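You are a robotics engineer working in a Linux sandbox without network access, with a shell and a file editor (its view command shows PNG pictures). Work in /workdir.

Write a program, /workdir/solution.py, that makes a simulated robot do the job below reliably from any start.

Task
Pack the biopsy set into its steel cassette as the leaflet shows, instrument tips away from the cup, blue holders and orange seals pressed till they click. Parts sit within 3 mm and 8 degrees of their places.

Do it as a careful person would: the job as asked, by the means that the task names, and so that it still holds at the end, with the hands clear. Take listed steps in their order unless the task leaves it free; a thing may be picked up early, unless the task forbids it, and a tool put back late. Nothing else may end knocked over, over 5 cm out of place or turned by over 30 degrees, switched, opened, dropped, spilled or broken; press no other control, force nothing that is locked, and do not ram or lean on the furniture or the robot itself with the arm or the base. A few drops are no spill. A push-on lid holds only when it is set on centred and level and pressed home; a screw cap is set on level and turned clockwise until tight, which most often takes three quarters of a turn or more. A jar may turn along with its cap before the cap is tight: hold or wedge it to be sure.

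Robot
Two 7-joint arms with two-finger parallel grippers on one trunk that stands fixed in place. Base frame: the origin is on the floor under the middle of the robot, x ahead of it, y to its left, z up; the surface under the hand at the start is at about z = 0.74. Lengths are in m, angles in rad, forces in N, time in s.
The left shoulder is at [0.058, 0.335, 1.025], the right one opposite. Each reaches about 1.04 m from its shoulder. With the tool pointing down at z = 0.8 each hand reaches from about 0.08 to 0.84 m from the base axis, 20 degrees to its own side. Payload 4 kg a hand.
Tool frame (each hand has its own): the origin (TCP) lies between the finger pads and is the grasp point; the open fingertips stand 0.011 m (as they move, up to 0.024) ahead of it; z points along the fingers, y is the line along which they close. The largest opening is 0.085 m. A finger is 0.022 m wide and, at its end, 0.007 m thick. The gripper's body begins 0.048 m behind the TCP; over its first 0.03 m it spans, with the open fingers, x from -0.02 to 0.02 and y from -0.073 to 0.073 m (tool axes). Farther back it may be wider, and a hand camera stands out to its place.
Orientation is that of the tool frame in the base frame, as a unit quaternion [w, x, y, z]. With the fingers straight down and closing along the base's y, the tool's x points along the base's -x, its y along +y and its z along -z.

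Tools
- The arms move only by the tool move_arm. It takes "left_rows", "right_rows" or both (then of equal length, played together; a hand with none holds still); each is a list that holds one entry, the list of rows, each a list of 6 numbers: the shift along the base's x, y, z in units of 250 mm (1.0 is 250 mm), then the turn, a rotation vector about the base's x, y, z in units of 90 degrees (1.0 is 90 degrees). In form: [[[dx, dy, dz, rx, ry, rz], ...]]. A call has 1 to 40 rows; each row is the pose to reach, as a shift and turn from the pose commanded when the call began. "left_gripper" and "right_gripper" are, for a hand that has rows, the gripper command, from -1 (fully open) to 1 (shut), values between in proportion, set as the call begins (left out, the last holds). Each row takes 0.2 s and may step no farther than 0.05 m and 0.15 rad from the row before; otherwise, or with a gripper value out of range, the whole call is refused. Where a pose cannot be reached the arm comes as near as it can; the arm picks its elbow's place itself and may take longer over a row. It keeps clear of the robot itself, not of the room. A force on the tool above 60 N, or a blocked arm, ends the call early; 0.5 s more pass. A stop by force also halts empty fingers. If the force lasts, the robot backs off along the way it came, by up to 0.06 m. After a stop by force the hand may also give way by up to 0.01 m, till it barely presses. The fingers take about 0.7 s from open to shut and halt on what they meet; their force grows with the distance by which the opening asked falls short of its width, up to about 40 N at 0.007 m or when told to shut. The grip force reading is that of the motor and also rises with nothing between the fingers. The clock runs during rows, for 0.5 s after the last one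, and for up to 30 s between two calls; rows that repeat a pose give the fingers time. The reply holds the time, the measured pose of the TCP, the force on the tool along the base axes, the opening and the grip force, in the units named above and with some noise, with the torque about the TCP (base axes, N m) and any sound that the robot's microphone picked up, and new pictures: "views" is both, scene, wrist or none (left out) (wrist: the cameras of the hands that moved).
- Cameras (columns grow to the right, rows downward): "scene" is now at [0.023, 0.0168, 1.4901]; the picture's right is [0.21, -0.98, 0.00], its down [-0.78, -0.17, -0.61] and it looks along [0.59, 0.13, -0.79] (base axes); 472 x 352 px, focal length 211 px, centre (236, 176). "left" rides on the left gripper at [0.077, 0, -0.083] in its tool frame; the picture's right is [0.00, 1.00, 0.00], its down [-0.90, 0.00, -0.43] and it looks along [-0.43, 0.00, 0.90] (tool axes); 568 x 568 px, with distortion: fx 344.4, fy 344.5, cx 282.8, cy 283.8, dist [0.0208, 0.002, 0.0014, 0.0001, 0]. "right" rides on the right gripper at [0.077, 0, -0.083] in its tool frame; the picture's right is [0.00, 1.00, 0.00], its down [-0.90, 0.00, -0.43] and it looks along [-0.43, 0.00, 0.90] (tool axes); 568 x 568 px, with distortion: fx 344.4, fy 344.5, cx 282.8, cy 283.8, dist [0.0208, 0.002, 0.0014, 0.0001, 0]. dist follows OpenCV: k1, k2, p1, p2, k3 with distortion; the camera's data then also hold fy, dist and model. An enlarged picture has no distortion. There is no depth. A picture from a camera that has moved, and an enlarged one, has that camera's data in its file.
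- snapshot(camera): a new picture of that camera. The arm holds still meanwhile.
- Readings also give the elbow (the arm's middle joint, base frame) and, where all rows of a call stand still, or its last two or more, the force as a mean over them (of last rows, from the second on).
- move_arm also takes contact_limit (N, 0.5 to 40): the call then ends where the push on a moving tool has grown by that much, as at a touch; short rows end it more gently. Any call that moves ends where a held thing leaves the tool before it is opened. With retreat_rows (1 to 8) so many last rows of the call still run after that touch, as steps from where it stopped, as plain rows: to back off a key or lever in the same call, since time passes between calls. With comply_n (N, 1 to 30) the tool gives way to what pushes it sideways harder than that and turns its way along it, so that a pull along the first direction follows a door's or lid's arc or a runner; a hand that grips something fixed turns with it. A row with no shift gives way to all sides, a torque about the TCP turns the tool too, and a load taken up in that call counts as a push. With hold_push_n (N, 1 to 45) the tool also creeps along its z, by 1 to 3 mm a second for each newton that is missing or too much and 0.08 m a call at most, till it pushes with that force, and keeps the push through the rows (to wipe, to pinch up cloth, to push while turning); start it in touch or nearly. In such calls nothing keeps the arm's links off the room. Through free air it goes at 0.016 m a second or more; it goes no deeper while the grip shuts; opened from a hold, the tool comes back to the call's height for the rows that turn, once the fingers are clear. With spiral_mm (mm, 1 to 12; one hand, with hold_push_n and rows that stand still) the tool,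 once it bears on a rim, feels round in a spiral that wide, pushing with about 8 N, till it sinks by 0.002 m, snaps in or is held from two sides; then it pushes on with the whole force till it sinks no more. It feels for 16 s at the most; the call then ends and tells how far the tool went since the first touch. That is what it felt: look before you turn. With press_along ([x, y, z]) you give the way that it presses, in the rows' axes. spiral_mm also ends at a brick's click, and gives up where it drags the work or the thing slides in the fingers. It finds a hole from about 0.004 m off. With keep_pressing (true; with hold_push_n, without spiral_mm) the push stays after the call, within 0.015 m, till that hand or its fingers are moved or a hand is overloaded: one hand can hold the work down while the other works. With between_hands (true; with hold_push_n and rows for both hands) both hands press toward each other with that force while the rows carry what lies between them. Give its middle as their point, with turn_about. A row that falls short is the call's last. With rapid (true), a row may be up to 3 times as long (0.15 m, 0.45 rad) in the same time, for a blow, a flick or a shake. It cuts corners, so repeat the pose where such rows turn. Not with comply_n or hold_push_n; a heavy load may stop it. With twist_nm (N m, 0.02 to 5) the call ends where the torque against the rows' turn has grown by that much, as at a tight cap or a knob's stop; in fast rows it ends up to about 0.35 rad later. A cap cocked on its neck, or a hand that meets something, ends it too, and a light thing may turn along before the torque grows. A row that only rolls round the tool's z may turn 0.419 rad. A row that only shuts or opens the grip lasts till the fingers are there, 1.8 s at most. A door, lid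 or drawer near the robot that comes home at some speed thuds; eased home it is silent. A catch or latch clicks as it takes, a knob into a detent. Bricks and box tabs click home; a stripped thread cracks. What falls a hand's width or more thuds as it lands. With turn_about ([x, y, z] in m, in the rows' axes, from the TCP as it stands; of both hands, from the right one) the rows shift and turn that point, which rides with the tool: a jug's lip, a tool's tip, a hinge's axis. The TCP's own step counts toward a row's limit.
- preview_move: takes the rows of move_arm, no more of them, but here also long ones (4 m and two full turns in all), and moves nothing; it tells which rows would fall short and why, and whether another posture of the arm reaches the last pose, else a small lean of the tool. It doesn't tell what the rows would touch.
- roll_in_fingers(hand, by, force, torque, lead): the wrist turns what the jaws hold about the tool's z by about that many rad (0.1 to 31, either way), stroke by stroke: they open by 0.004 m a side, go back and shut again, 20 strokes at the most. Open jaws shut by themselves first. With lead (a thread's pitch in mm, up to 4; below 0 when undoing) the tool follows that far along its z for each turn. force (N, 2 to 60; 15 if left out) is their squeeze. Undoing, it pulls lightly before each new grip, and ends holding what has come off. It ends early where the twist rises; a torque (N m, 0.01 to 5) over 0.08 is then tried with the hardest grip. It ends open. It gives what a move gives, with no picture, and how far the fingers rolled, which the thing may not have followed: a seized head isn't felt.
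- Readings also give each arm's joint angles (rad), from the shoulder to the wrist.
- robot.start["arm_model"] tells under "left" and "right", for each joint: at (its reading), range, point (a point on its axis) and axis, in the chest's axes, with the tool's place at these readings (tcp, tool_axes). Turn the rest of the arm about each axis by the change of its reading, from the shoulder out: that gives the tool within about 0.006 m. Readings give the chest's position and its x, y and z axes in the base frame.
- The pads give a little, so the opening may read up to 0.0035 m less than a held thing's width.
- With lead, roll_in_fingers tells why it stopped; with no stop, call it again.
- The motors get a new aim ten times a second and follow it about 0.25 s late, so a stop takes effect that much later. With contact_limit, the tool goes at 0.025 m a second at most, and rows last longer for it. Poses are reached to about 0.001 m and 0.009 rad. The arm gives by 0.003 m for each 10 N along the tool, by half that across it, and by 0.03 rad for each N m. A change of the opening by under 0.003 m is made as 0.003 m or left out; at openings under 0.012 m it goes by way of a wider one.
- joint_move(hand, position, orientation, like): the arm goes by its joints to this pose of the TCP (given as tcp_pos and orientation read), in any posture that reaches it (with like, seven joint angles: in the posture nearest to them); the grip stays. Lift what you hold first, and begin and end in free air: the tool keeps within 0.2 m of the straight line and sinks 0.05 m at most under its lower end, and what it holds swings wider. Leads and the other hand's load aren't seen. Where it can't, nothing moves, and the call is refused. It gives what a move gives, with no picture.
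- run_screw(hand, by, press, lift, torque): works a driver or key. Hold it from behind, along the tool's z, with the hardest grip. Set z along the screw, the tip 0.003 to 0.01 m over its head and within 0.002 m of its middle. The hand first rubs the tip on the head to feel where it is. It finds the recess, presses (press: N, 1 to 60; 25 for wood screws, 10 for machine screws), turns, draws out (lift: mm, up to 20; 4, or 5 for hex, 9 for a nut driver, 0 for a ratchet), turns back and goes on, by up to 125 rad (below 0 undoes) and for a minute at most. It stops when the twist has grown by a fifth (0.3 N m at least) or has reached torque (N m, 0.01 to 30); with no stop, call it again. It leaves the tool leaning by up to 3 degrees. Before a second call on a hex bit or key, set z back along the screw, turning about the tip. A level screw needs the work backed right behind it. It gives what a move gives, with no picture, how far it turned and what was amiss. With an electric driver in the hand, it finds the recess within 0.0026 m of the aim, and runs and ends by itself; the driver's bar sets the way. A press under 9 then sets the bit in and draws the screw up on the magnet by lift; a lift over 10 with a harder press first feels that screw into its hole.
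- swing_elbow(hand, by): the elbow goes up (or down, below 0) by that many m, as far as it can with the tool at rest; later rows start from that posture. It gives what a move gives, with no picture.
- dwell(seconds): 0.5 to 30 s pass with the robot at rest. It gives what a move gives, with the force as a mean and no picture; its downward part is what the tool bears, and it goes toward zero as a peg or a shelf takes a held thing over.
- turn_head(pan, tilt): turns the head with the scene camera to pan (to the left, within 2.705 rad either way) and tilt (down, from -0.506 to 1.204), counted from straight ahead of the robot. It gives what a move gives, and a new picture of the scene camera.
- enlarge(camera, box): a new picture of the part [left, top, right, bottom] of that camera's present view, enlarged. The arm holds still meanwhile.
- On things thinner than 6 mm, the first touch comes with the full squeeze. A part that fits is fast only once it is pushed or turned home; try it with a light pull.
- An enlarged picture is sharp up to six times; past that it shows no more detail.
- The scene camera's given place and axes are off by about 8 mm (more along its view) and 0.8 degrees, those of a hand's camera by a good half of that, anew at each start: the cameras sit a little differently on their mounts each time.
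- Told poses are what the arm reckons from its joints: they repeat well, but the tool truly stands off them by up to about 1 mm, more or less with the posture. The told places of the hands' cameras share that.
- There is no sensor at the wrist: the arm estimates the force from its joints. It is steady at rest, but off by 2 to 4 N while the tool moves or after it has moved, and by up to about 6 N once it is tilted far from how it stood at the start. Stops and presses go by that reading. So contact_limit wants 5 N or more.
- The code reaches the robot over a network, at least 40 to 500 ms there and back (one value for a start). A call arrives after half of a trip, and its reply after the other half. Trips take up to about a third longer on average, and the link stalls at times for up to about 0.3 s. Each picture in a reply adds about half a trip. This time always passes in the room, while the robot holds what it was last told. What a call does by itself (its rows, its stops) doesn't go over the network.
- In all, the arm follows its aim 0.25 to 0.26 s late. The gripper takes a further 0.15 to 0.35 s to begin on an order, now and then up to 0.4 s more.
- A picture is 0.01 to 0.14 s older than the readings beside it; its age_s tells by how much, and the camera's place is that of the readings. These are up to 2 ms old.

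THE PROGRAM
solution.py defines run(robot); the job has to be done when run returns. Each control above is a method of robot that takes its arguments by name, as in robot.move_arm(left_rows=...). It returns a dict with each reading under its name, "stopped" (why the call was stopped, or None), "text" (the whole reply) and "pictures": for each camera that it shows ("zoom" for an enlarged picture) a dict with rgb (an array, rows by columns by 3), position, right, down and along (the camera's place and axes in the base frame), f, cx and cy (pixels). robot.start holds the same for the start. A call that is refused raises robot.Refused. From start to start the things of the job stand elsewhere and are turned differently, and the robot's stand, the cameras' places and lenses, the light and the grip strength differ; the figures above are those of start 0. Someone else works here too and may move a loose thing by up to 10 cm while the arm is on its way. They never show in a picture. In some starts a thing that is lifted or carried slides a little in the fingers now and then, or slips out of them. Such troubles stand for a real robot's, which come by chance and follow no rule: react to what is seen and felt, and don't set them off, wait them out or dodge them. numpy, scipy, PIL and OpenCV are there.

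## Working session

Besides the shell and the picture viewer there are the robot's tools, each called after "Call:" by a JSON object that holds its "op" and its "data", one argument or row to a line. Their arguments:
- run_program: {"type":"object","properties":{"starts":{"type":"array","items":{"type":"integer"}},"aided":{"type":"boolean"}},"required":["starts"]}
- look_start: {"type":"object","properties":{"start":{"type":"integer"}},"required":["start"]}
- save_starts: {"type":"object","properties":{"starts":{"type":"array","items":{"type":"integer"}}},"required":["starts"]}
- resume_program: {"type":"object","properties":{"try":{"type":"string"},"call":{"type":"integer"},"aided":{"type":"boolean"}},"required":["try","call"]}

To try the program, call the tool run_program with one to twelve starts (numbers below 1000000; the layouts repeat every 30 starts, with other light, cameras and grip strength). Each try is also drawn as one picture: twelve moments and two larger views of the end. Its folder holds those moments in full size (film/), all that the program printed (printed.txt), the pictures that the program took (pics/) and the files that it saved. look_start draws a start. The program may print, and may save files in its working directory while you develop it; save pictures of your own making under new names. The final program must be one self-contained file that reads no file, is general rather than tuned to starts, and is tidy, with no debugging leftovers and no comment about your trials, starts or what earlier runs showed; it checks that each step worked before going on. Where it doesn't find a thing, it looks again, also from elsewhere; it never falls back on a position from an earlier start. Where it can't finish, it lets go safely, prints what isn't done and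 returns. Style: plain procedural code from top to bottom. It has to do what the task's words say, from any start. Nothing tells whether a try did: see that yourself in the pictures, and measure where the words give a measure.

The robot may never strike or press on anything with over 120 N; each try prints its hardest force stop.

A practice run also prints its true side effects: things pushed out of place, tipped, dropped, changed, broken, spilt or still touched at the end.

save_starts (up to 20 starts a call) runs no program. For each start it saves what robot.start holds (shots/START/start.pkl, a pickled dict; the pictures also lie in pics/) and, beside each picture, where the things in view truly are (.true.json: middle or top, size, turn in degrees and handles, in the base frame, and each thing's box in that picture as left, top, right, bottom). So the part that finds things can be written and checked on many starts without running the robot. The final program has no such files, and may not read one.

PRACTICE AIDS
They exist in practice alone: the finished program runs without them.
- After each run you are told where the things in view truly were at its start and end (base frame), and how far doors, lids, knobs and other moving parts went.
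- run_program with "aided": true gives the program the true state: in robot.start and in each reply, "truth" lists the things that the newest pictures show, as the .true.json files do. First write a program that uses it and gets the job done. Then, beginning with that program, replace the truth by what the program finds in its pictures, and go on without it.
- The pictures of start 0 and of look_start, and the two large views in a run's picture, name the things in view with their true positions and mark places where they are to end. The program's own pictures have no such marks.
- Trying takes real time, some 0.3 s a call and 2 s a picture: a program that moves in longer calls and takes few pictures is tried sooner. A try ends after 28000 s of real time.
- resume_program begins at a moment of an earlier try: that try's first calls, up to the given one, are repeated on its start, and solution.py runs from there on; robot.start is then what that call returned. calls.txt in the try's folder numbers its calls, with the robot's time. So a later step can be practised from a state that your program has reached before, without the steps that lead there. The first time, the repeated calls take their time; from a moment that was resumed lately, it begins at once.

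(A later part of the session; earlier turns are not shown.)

View /workdir/m.png

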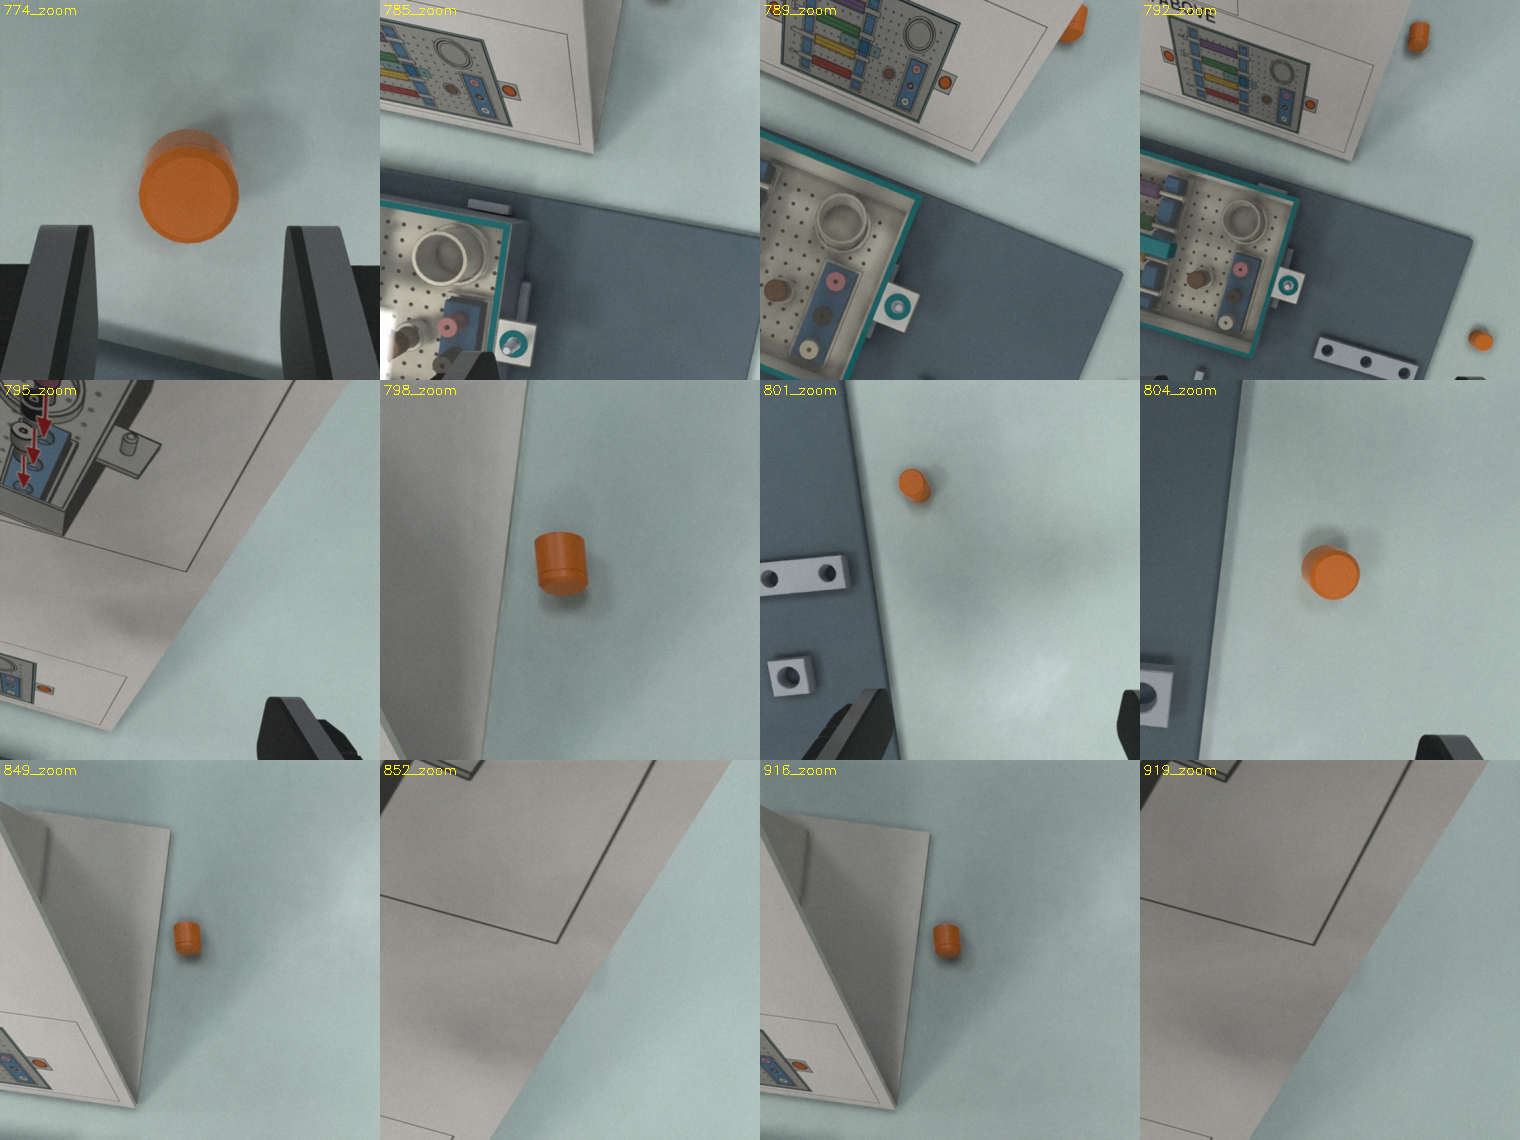

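```bash
cd /workdir && wc -l src/*.py && cat src/a_base.py src/g_plan.py
```

```text
   105 src/a_base.py
   143 src/b_shapes.py
   265 src/c_arm.py
   232 src/d_cam.py
   313 src/e_see.py
   191 src/f_find.py
   203 src/g_plan.py
   180 src/h_hand.py
   216 src/i_pack.py
    86 src/t_axial.py
    36 src/t_capture.py
    84 src/t_drop.py
    80 src/t_drop2.py
    64 src/t_far.py
    70 src/t_far2.py
    72 src/t_resume.py
    64 src/z_run.py
  2404 total
"""Packs the biopsy set into its cassette in the order of the leaflet.

The hand cameras are first calibrated on the holes in the cassette's floor. Then each part is found by
fitting its shape to two pictures, gripped (and turned upright if need be), felt into its seat, pressed
home, and checked by its click or by sight.

Poses are 4 x 4 matrices in the base frame and lengths are in m; shapes are written in mm.
"""
import itertools
import pickle, time  #D

import cv2
import numpy as np
from scipy.optimize import least_squares
from scipy.spatial import ConvexHull, cKDTree
from scipy.spatial.transform import Rotation

MM = 0.001
X, Y, Z = np.eye(3)
HANDS = ("left", "right")
SIDE = {"left": 1, "right": -1}

# What is known at the moment:
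#   reply, aim, clicks            the last readings, each hand's commanded pose, the count of clicks heard
#   lens, mount, skew, balance    each hand's camera as told, and the corrections of its pose and colours
#   cassette, board, leaflet      the poses of the fixtures
#   loose, held, packed           the parts on the table, in each hand and in the cassette
#   refuted, doubts               sightings that proved false and grips that failed
state = {}


class Trouble(Exception):
    """A step did not work out and has to be tried afresh."""


def note(*words):  #D
    with open("log.txt", "a") as f:  #D
        print("%6.1f" % state.get("reply", {}).get("time", 0), "%5.0f" % time.process_time(), *words, file=f)  #D
def brief(pose):  #D
    return "%s %s" % (np.round(pose[:3, 3] / MM, 1).tolist(), np.round(np.degrees(rotvec(pose)), 1).tolist())  #D
TRUE = {"white bush": "white guide bush", "black bush": "black guide bush", "pink bush": "pink guide bush", "cup": "small steel cup", "vial": "steam indicator vial", "seal": "tamper seal", "block": "silicone guide block", "bar": "notched silicone bar", "lid": "cassette lid", "purple gauge": "depth gauge", "red probe": "ball probe", "green tamper": "tissue tamper", "yellow obturator": "blunt obturator"}  #D
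def versus(name, pose):  #D
    c = SHAPES[name]["corners"]  #D
    centre = apply(pose, (c.max(0) + c.min(0)) / 2)  #D
    ts = [t for t in state.get("truth") or [] if t["name"] == TRUE[name]]  #D
    if not ts: return ""  #D
    t = min(ts, key=lambda t: length(centre - t["centre"]))  #D
    return "TRUE est-true %s yaw %s tilt %s (est %.1f)" % (np.round((centre - t["centre"]) / MM, 1).tolist(), t["yaw"], t["tilt"], angle_between(pose[:3, 2], Z))  #D
# ---------------------------------------------------------------- geometry

def shift(x=0.0, y=0.0, z=0.0):
    pose = np.eye(4)
    pose[:3, 3] = x, y, z
    return pose


def spin(vector):
    pose = np.eye(4)
    pose[:3, :3] = cv2.Rodrigues(np.asarray(vector, float))[0]
    return pose


def turn(axis, degrees):
    return spin(axis * np.radians(degrees))


def rotvec(pose):
    return Rotation.from_matrix(pose[:3, :3]).as_rotvec()


def inverse(pose):
    return np.linalg.inv(pose)


def apply(pose, points):
    return points @ pose[:3, :3].T + pose[:3, 3]


def placed_at(pose, point):
    pose = pose.copy()
    pose[:3, 3] = point
    return pose


def length(vectors):
    return np.linalg.norm(vectors, axis=-1)


def unit(vectors):
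    return vectors / np.maximum(length(vectors), 1e-12)[..., None]


def heading(vector):
    return np.degrees(np.arctan2(vector[1], vector[0]))


def angle_between(a, b):
    return np.degrees(np.arccos(np.clip(unit(a) @ unit(b), -1, 1)))


def nudge(step):
    """The small motion made of three shifts and a rotation vector."""
    return shift(*step[:3]) @ spin(step[3:6])


# ---------------------------------------------------------------- choosing grips

FLAT_LEANS = (0, 8, 16, 24, 32, 40)
ROUND_LEANS = (0, 8, 16, 24, 32, 38, 52, 70, 90, 110, 128, 142)
LAST_RESORT = 7.0


def grip(frame, width, lean, x, z, cost=0.0, gives=False):
    """The tool in a part's frame: fingertips at (x, z) of a frame, closing along its y and leaning about it."""
    pose = frame @ shift(x * MM, 0, z * MM) @ turn(Y, -lean) @ DOWN @ shift(z=-fingertip(width * MM))
    return {"pose": pose, "width": width * MM, "cost": cost, "gives": gives}


def corner_drop(lean):
    """How far the corner of a leaning fingertip lies under its middle (mm)."""
    return 11 * abs(np.sin(np.radians(lean)))


def both_ways(leans):
    return sorted({sign * lean for lean in leans for sign in (-1, 1)})


def awkward(lean):
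    """A slight lean that lifts the camera shows best where a held part is."""
    return min(((lean - 14) / 30) ** 2, 1.5)


def flat_grips(frame, width, bottom, rim, places=(0,)):
    return [grip(frame, width, lean, x, max(bottom, rim + 2 + corner_drop(lean)), awkward(lean) + x / 18)
            for x in places for lean in both_ways(FLAT_LEANS)]


def turning_grips(frame, width, radius, bottom, top, rim):
    """Grips from all round a section; the steep ones clear the seat's rim, the others the ground when it lies."""
    grips = []
    for lean in both_ways(ROUND_LEANS):
        x = -np.sign(lean) * max(corner_drop(90 - lean) + 1.5 - radius, -4)
        if abs(lean) <= 32:
            x, z = 0, max(bottom, rim + 2 + corner_drop(lean))
        elif abs(lean) <= 52:
            z = max(bottom, 2 + corner_drop(lean))
        else:
            z = min((bottom + top) / 2, top - 2 - corner_drop(lean) if abs(lean) >= 128 else top)
        grips.append(grip(frame, width, lean, x, z, awkward(lean)))
    return grips


def round_grips(radius, bottom, top, rim):
    """The same for a round part; hard by something, it can also be taken off centre, shallow or by its two ends."""
    off_centre = [grip(UPRIGHT, 2 * radius, lean, x, top - 7, 2.5 + abs(lean) / 30)
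                  for x in (-7, 7) for lean in both_ways((0, 15, 30))]
    shallow = [grip(UPRIGHT, 2 * radius, lean, 0, z, LAST_RESORT)
               for z in (top - 18, top - 7, top + 4) for lean in both_ways((80, 90, 100))]
    ends = [grip(seat(0, 0, top / 2, ON_SIDE), top, 0, x, z, cost) for x in (-6, 0, 6)
            for z, cost in ((-3.5, 1.5), (0, 3))]
    return turning_grips(UPRIGHT, 2 * radius, radius, bottom, top, rim) + off_centre + shallow + ends


ACROSS = turn(Z, 90)
GRIPS = {
    "block": flat_grips(UPRIGHT, 24, 8, 6, (0, 25)) + turning_grips(ACROSS, 72, 12, 6, 15, 6),
    "bar": flat_grips(UPRIGHT, 12, 11, 7.5, (0, 30, 55)) + [
        grip(seat(x, 0, 11.5, turn(X, side)) @ turn(Z, way), width, lean, 0, corner_drop(lean) - 4.8, abs(lean) / 60,
             gives=x > 0 and lean * (way - 90) >= 0)
        for x in (45, 0) for side, width in ((-90, 23), (90, 23), (180, 12))
        for way in (0, 180) for lean in both_ways(FLAT_LEANS)],
    "instrument": [grip(LYING @ turn(Z, way), width, lean, x, corner_drop(lean) / 2 - 3.5, awkward(lean) + abs(x) / 12)
                   for x, width in ((0, 14), (-20, 14), (20, 14), (-44, 6), (44, 6)) for way in (0, 180)
                   for lean in both_ways(FLAT_LEANS if width > 6 else (0, 8))],
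    "bush": round_grips(6.5, 17, 29, 11),
    "vial": round_grips(8, 21, 32, 10),
    "cup": round_grips(18, 12, 28, 7),
    "seal": round_grips(9, 5.5, 17, 1.5),
    "lid": flat_grips(UPRIGHT, 14, 8, 4.5) + flat_grips(ACROSS, 60, 8, 4.5),
}
OPEN_TO_TAKE, OPEN_TO_LEAVE, DETOUR = 8 * MM, 4 * MM, 3.0
MEETINGS = [shift(0.5, 0, 0.88) @ turn(Z, yaw) @ turn(X, roll)
            for yaw in range(0, 360, 30) for roll in both_ways((30, 45, 60, 135))]


def symmetries(name):
    return np.array([turn(Z, angle) for angle in range(0, 360, 180 if KIND[name] in ("block", "bar", "lid") else 15)])


def free_places(name, solids):
    """Poses on free, even ground in which a part can be set down to be gripped anew."""
    halo = np.array([turn(Z, angle)[:3, 0] * 0.018 for angle in range(0, 360, 45)])
    offsets = sorted(itertools.product(np.arange(-2, 3) * 0.02, repeat=2), key=length)
    places = []
    for x, y in ((-0.12, -0.21), (0.08, -0.21), (0.08, 0.21), (-0.05, -0.36), (0.05, 0.36)):
        for rest, period in RESTS[KIND[name]][:2]:
            for yaw, (dx, dy) in itertools.product(range(0, period, 45), offsets):
                if places and places[-1][0] == (x, y, period, yaw):
                    continue
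                pose = stood(name, turn(Z, yaw) @ rest, apply(state["board"], np.array([x + dx, y + dy, 0])))
                points = (apply(pose, SHAPES[name]["edges"][::9, 0])[:, None] + halo).reshape(-1, 3)
                ground = [ground_at(points[i]) for i in (*points.argmin(axis=0), *points.argmax(axis=0))]
                points[:, 2] = ground[0] + 2 * MM
                if np.ptp(ground) == 0 and gaps(points, solids).min() > MM:
                    places.append(((x, y, period, yaw), pose))
    return [pose for _, pose in places]


def crowding(tool, width, solids):
    """A cost for how near the gripper comes to things; inf where it would run into one."""
    gap = gaps(apply(tool, gripper_points(width)), solids) / MM
    return np.inf if gap.min() < -1.2 else np.sum(2 * np.maximum(1 - gap / 4, 0) ** 2 + 10 * np.maximum(0.2 - gap, 0))


def opening_for(tool, width, solids):
    """The crowding of a grip and how far the fingers open for it: in a tight spot they open less."""
    if crowding(tool, width, solids) == np.inf:
        return np.inf, width
    return min((crowding(tool, width + spare, solids) + risk, width + spare)
               for spare, risk in ((OPEN_TO_TAKE, 0), (OPEN_TO_LEAVE, 7)))


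def hands_clash(giver, giver_width, taker, taker_width):
    giving = apply(giver, gripper_points(giver_width + OPEN_TO_TAKE))
    taking = apply(taker, gripper_points(taker_width + OPEN_TO_TAKE))
    return cKDTree(giving).query(taking, distance_upper_bound=0.012)[0].min() < np.inf


def plan(name, goal, part=None, holder=None):
    """The cheapest way to bring a resting or held part to its goal; with no goal, to any free place.

    It may lead over free places and, for a bar, from hand to hand. Returns its stops in order, each as
    (what to do, hand, number of the grip, pose of the part), or none if there is no way. The first is
    a "pinch" instead of a "pick" where the fingers will get only a slight hold.
    """
    grips, turns, solids = GRIPS[KIND[name]], symmetries(name), obstacles(surroundings(but=part))
    nodes = [("seat", goal)] if goal is not None else []
    if not holder:
        nodes.append(("start", part["pose"]))
        pivot = middle_of(name, part["pose"]) + 4.5 * MM * Z * (abs(part["pose"][2, 2]) < 0.7)
        for tilt in (-12, 12) if KIND[name] in ("block", "bar") else ():
            nodes.append(("askew", placed_at(part["pose"], pivot) @ turn(X, tilt) @ shift(*-SHAPES[name]["middle"])))
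    nodes += [("place", pose) for pose in free_places(name, solids)]
    nodes += [("meeting", pose) for pose in MEETINGS * (name == "bar")]
    roles, poses = np.array([role for role, _ in nodes]), np.array([pose for _, pose in nodes])
    gives, meeting = np.array([g["gives"] for g in grips]), roles == "meeting"

    # The tables run over node, hand, grip and symmetry.
    tools = poses[:, None, None] @ turns[None, None] @ np.array([g["pose"] for g in grips])[None, :, None]
    cost = np.stack([postures(hand, tools.reshape(-1, 4, 4))[1].reshape(tools.shape[:3]) for hand in HANDS], axis=1)
    cost += np.array([g["cost"] for g in grips])[:, None] + LAST_RESORT * (roles == "askew")[:, None, None, None]
    for doubted, hand, number in state["doubts"]:
        if doubted == name:
            cost[:, HANDS.index(hand), number] += 1
    lowest = (tools[..., 2, :3] @ SHAPES["palm"]["corners"].T).min(axis=-1) + tools[..., 2, 3]
    cost += np.where((lowest < state["board"][2, 3] + 10 * MM) | (tools[..., 2, 2] > -0.3), np.inf, 0)[:, None]
    for h, hand in enumerate(HANDS):
        cost[meeting, h] += np.where(-tools[meeting][..., 1, 2] * SIDE[hand] > 0.3, 0, np.inf)
    cost[np.ix_(meeting, [0, 1], gives, [1])] = np.inf
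    cannot_put = np.where(np.isin(roles, ("start", "askew"))[:, None] | np.outer(meeting, ~gives), np.inf, 0)[:, None]
    cannot_take = np.where((roles == "seat")[:, None] | np.outer(meeting, gives), np.inf, 0)[:, None]
    ends, checked = roles == ("place" if goal is None else "seat"), set()

    while True:
        put, take = cost.min(axis=3) + cannot_put, cost.min(axis=3) + cannot_take
        carry = np.full(put.shape[1:], np.inf)
        for _ in range(5):
            leave = (take + carry).min(axis=2)
            onward = DETOUR + np.where(meeting[:, None], leave[:, ::-1], leave.min(axis=1, keepdims=True))
            onward[ends] = 0
            carry = (put + onward[:, :, None]).min(axis=0)
        route = []
        if holder:
            h, g = HANDS.index(holder), state["held"][holder]["grip"]
            total = carry[h, g]
        else:
            totals = np.where(np.isin(roles, ("start", "askew"))[:, None, None], take + carry, np.inf)
            n, h, g = np.unravel_index(totals.argmin(), totals.shape)
            firm = roles[n] == "start" and grips[g]["cost"] < LAST_RESORT
            total, route = totals.min(), [("pick" if firm else "pinch", n, h, g)]
        if total == np.inf:
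            return []
        while True:
            n = (put[:, h, g] + onward[:, h]).argmin()
            route.append((roles[n], n, h, g))
            if ends[n]:
                break
            options = take[n] + carry + np.where(meeting[n] & (np.arange(2) == h), np.inf, 0)[:, None]
            h, g = np.unravel_index(options.argmin(), options.shape)
            route.append(("take", n, h, g))
        stops, settled = [], True
        for i, (action, n, h, g) in enumerate(route):
            s = cost[n, h, g].argmin()
            stops.append((action, HANDS[h], g, poses[n] @ turns[s]))
            if (n, g, s) not in checked:
                checked.add((n, g, s))
                tool, width, settled = tools[n, g, s], grips[g]["width"], False
                cost[n, :, g, s] += (crowding(tool, width + OPEN_TO_LEAVE / 2, solids) if action == "seat"
                                     else opening_for(tool, width, solids)[0])
            if action == "take" and meeting[n]:
                giving = grips[route[i - 1][3]]
                if hands_clash(poses[n] @ giving["pose"], giving["width"], tools[n, g, s], grips[g]["width"]):
                    cost[meeting, :, g, s], settled = np.inf, False
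        if settled:
            note("plan", name, "%.2f" % total, len(checked), *["| %s %s g%d %.1f %s" % (a, hand, g, cost[r[1], r[2], g].min(), np.round(np.r_[(pose @ grips[g]["pose"])[:3, 3] / MM, np.degrees(rotvec(pose @ grips[g]["pose"] @ DOWN))]).astype(int).tolist()) for (a, hand, g, pose), r in zip(stops, route)])  #D
            return stops
```

```bash
cd /workdir && cat src/i_pack.py src/z_run.py
```

```text
# ---------------------------------------------------------------- packing

# How far aside (mm), how high (mm) and how tilted (degrees) a part is seen in its seat.
SEATED, PASSABLE, STARTED = (2.2, 2.2, 5), (2.7, 2.5, 7), (5, 11, 14)


def press(hand, point, unloaded, most):
    """Pushes down toward a point, harder step by step, until a click, its level or a force (N) is reached.

    The loaded arm gives way outward, so the aim goes inward as it goes deeper.
    """
    aim, heard = state["aim"][hand], state["clicks"]
    inward, lag = unit((shoulder(hand) - point) * [1, 1, 0]), min((tool_pose(hand) - aim)[2, 3], 3 * MM)
    for _ in range(10):
        load, miss = force(hand) - unloaded, point - tool_pose(hand)[:3, 3]
        if state["clicks"] > heard or load[2] > most or miss[2] > 0:
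            break
        aim = shift(*(0.4 * miss + 0.1 * MM * load)[:2], -4 * MM) @ aim
        deeper = (tool_pose(hand) - aim)[2, 3] - lag - 1.5 * MM
        if not move(hand, shift(*0.32 * deeper * inward) @ aim, step=2.2 * MM, rest=1):
            break


def press_on_top(hand, part, goal, hardest):
    """Presses a part with the edge of the shut fingertips, which also draws its top toward its place.

    Tells by the click or by the height whether it is home.
    """
    name = part["name"]
    top = np.array([12.5 * MM * (name == "block"), 0, SHAPES[name]["corners"][:, 2].max()])
    wanted, seen = apply(goal, top), apply(part["pose"], top)
    tools = {lean: tips_at(hand, wanted, lean) for lean in (10, 18, 26, 34)}
    tool = tools[min(tools, key=lambda lean: strain(hand, tools[lean]) + lean / 20)]
    travel(hand, shift(*(seen - wanted)[:2], 0.025) @ tool, width=0)
    line_up(hand, shift(*(seen - wanted)[:2], 0.014) @ tool)
    unloaded, heard = force(hand), state["clicks"]

    def is_home(allowance):
        return state["clicks"] > heard if name in CLICKING else -2.5 * MM < (tool_pose(hand) - tool)[2, 3] < allowance

    advance(hand, tool[:3, 3] - 4 * MM * Z)
    if state["clicks"] == heard:
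        press(hand, tool[:3, 3] - 3 * MM * Z, unloaded, 22)
    load, lag = (force(hand) - unloaded)[2], (state["aim"][hand] - tool_pose(hand))[:3, 3]
    note("on top %.1f" % ((tool_pose(hand) - tool)[2, 3] / MM), "load %.0f" % load)  #D
    if load > 18 and not is_home(0.7 * MM):
        move(hand, shift(*lag * (hardest / load - 1)) @ state["aim"][hand], step=4 * MM, rest=3)
    home = is_home(2 * MM)
    note("PRESSED ON TOP", name, "%.1f" % ((tool_pose(hand) - tool)[2, 3] / MM), home)  #D
    back_off(hand, 0.04)
    return home


def feel_for_seat(hand, tool, depth, lowest, allowance):
    """Lowers the held part onto its seat, each time a little farther aside, till it sinks in. Returns that spot."""
    line_up(hand, shift(z=depth + 3 * MM) @ tool)
    above, heard = state["aim"][hand], state["clicks"]
    for hop in range(22):
        aside = shift(*turn(Z, 137.5 * hop)[:3, 1] * 0.42 * MM * np.sqrt(max(hop - 1, 0)))
        lift = [aside @ above] * 3 * (hop > 0)
        move(hand, *lift, shift(z=lowest - depth - 3 * MM) @ aside @ above, step=3 * MM, rest=1)
        miss, tilt = (aside @ tool - tool_pose(hand))[:3, 3], rotvec(tool @ inverse(tool_pose(hand)))
        note("    hop", hop, np.round((tool_pose(hand) - tool)[:3, 3] / MM, 1).tolist(), np.round(np.degrees(-tilt), 1).tolist())  #D
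        if state["clicks"] > heard or -miss[2] < allowance:
            note("HOPS", hop)  #D
            return (aside @ tool)[:2, 3]
        above = placed_at(spin(0.5 * tilt * Z) @ above, above[:3, 3] + 0.6 * miss * [1, 1, 0])
    back_off(hand, depth + 0.02)
    raise Trouble("it does not go in")


def insert(hand, seat_in_cassette):
    """Puts the held part into its seat, presses it in if it is a push fit, and lets go."""
    held = state["held"][hand]
    name, heard = held["name"], state["clicks"]
    depth, lowest, allowance = np.multiply(ENTRY[KIND[name]], MM)
    travel(hand, shift(z=depth + 0.012) @ state["cassette"] @ seat_in_cassette @ inverse(held["pose"]))
    sight_held(hand)
    sight_cassette(photo(hand, (state["cassette"] @ seat_in_cassette)[:3, 3], 0.1))
    tool, unloaded = state["cassette"] @ seat_in_cassette @ inverse(held["pose"]), force(hand)
    spot = feel_for_seat(hand, tool, depth, lowest, allowance)
    if name in PUSH_FITS and state["clicks"] == heard:
        press(hand, np.r_[tool_pose(hand)[:2, 3], tool[2, 3] - 4 * MM * (name in CLICKING)], unloaded, 26)
    note("INSERTED", name, "%.1f" % ((tool_pose(hand) - tool)[2, 3] / MM), "clicks", state["clicks"] - heard)  #D
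    if name in BUSHES + INSTRUMENTS:
        line_up(hand, placed_at(tool, [*spot, tool_pose(hand)[2, 3]]))
    else:
        back_off(hand, 0.5 * MM)
    let_go(hand, way_in(tool))


def in_place(part, goal, limits):
    """Whether a part is seen well enough and near enough to its goal; the cup's empty ring looks much like it."""
    off = (middle_of(part["name"], part["pose"]) - middle_of(part["name"], goal)) / MM
    errors = length(off[:2]), off[2], angle_between(part["pose"][:3, 2], goal[:3, 2])
    return part["quality"] > FAIR_FIT + 0.07 * (part["name"] == "cup") and np.less(errors, limits).all()


def view_cassette(hand, spot, half):
    views = look_twice(hand, state["cassette"], spot, (half, half))
    align_with_cassette(views)
    return views


def fit_seated(views, name, goal):
    """Fits a part in its seat, where it may stand proud and, as a push fit, askew."""
    covers = screens() + [thing for thing in packed_things() if thing[0] != name]
    leans = [UPRIGHT] + [turn(axis, 7) for axis in (X, Y, -X, -Y) if name in PUSH_FITS]
    fits = [refine_closely(views, name, shift(z=rise * MM) @ goal @ lean, [3] * 6, screens=covers)
            for rise in (0, 4, 8) for lean in leans]
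    pose, quality = max(fits, key=lambda fit: fit[1] - 0.02 * (fit[0] - goal)[2, 3] / MM)
    quality *= min(1, 0.65 + max(colour_match(view, name, pose) for view in views))
    note("CHECK", name, "%.2f" % quality, brief(placed_at(pose @ inverse(goal), middle_of(name, pose) - middle_of(name, goal))), versus(name, pose))  #D
    return {"name": name, "pose": tip_as_seen(views, name, pose), "quality": quality}


def make_sure(hand, name, seat_in_cassette):
    """Looks at a part that went in without a click; a push fit is pressed from above till it is home and straight."""
    home = name not in PUSH_FITS
    for hardest in (48, 52, 55, None):
        spot = middle_of(name, state["cassette"] @ seat_in_cassette)
        views = view_cassette(hand, spot, max(0.07, 0.6 * SHAPES[name]["size"]))
        goal = state["cassette"] @ seat_in_cassette
        part = fit_seated(views, name, goal)
        if home and in_place(part, goal, SEATED):
            return
        if not hardest and name in BUSHES and in_place(part, goal, PASSABLE):
            return
        if not (hardest and name in PUSH_FITS and in_place(part, goal, STARTED)):
            break
        home = press_on_top(hand, part, goal, hardest)
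        if home and name in CLICKING:
            return
    state["loose"].append({**part, "quality": 1})
    raise Trouble("it is not in its place")


def follow(stops, name, part, seat_in_cassette):
    """Carries a plan out as far as the first place where the part is let go; tells whether that is its seat."""
    for i, (action, hand, number, pose) in enumerate(stops):
        if action in ("pick", "pinch"):
            pick(hand, part, pose, number)
        elif action == "meeting":
            hand_over(hand, pose, *stops[i + 1][2:])
        elif action == "place":
            set_down(hand, pose)
            return False
        elif action == "seat":
            heard = state["clicks"]
            insert(hand, inverse(state["cassette"]) @ pose)
            if name not in CLICKING or state["clicks"] <= heard:
                make_sure(hand, name, seat_in_cassette)
            return True


def make_room(part):
    """Takes a loose part that lies hard by this one to a free place; tells whether there was one."""
    outline_points = cKDTree(apply(part["pose"], SHAPES[part["name"]]["edges"][:, 0]))
    nearness = [(outline_points.query(apply(loose["pose"], SHAPES[loose["name"]]["edges"][:, 0]))[0].min(), i)
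                for i, loose in enumerate(state["loose"]) if loose is not part]
    neighbour = nearness and min(nearness)[0] < 0.025 and examine(state["loose"][min(nearness)[1]])
    stops = neighbour and plan(neighbour["name"], None, neighbour)
    if stops:
        follow(stops, neighbour["name"], neighbour, None)
    return bool(stops)


def pack(name, seat_in_cassette):
    """Does one step of the leaflet. After a mishap it sets the part down, finds it again and starts afresh.

    A bush that sticks in its hole is only pressed again: a pull would lift the cassette.
    """
    state["doubts"], mishap, regrip = [], "it was only moved about", False
    for attempt in range(12):
        holder, part = next(iter(state["held"]), None), None
        carried = state["held"][holder]["name"] if holder else name
        regrip = holder and (carried != name or not regrip)
        try:
            part = None if holder else locate(name)
            goal = state["cassette"] @ seat_in_cassette
            if part and name not in CLICKING and in_place(part, goal, STARTED if name in BUSHES else SEATED):
                forget(part)
                if name in BUSHES:
                    make_sure(nearer_hand(goal[:3, 3]), name, seat_in_cassette)
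                return
            stops = plan(carried, None if regrip else goal, part, holder)
            hard_to_take = part and (not stops or (stops[0][0] == "pinch" and attempt % 3 < 2))
            if hard_to_take and (draw_in(part) or make_room(part)):
                continue
            if not stops:
                raise Trouble("no grip reaches it")
            if follow(stops, name, part, seat_in_cassette):
                return
        except (Trouble, state["robot"].Refused) as trouble:
            mishap = trouble
            print("Mishap with the %s: %s" % (name, trouble))
            if any(part is loose for loose in state["loose"]) and part["quality"] < GOOD_FIT:
                refute(part)
            note("TROUBLE", name, trouble)  #D
            state["troubles"] = state.get("troubles", 0) + 1  #D
            if state["troubles"] > 9: break  #D
    raise Trouble("%s: %s" % (name, mishap))


def review_packed():
    """Before the lid goes on: a part that lay loosely in its seat and is no longer there is to be packed anew."""
    centre = state["cassette"][:3, 3]
    views = view_cassette(nearer_hand(centre), centre, 0.13)
    for name, goal in packed_things():
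        if name not in PUSH_FITS:
            part = fit_seated(views, name, goal)
            if not in_place(part, goal, PASSABLE):
                state["packed"] = [thing for thing in state["packed"] if thing[0] != name]
                state["loose"].append({**part, "quality": 1})


# ---------------------------------------------------------------- the job

def get_ready():
    """Calibrates both hand cameras on the cassette and takes stock of the table."""
    state["aim"] = {hand: tool_pose(hand) for hand in HANDS}
    state["mount"] = {hand: inverse(tool_pose(hand)) @ told_camera(state["lens"][hand]) for hand in HANDS}
    state["skew"] = {hand: np.eye(4) for hand in HANDS}
    state["balance"] = {hand: np.ones(3, np.float32) for hand in HANDS}
    state["cassette"] = find_cassette("left")
    views = []
    for hand in HANDS:
        state["board"] = state["cassette"] @ shift(-0.08, 0, -FLOOR_HEIGHT)
        state["leaflet"] = state["board"] @ shift(0.185) @ LEAFLET_SLANT @ np.diag([1, 1.3, 1, 1])
        park(other(hand))
        calibrate(hand)
        state["board"] = state["cassette"] @ shift(-0.08, 0, -FLOOR_HEIGHT)
        views += look_round(hand)
    state["board"] = refine(views, "board", state["board"], (2, 2, 0.3, 0.01, 0.01, 1), screens=screens())[0]
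    note("board", brief(state["board"]))  #D
    find_leaflet(views[::4])
    remember([part for view in views for name in KIND for part in detect(view, name)])
    note("stock", "; ".join("%s %.2f %s" % (p["name"], p["quality"], np.round(middle_of(p["name"], p["pose"]) / MM).astype(int).tolist()) for p in state["loose"]))  #D


def stand_down(hand):
    """Sets down what a hand still holds and takes the hand out of the way."""
    if hand in state["held"]:
        try:
            stops = plan(state["held"][hand]["name"], None, holder=hand)
            if len(stops) != 1:
                raise Trouble("no free place in reach")
            set_down(hand, stops[0][3])
        except Trouble:
            advance(hand, tool_pose(hand)[:3, 3] * [1, 1, 0] + TABLE_HEIGHT * Z)
            let_go(hand, -Z)
    park(hand)


def run(robot):
    state.update(robot=robot, reply=robot.start, lens=robot.start["pictures"], clicks=0,
                 held={}, loose=[], packed=[], refuted=[], doubts=[])
    try:
        get_ready()
        reviewed = False
        while steps_left():
            if steps_left()[0][0] == "lid" and not reviewed:
                note("STEP review")  #D
                review_packed()
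                reviewed = True
            name, seat_in_cassette = steps_left()[0]
            note("STEP", name)  #D
            pack(name, seat_in_cassette)
            state["packed"].append((name, seat_in_cassette))
    except Exception as trouble:
        print("Stopped,", trouble)
    for hand in HANDS:
        try:
            stand_down(hand)
        except (Trouble, robot.Refused) as trouble:
            print("The", hand, "hand is not parked:", trouble)
    if steps_left():
        print("Not done:", ", ".join(name for name, _ in steps_left()))
    else:
        print("The set is packed and sealed.")
```

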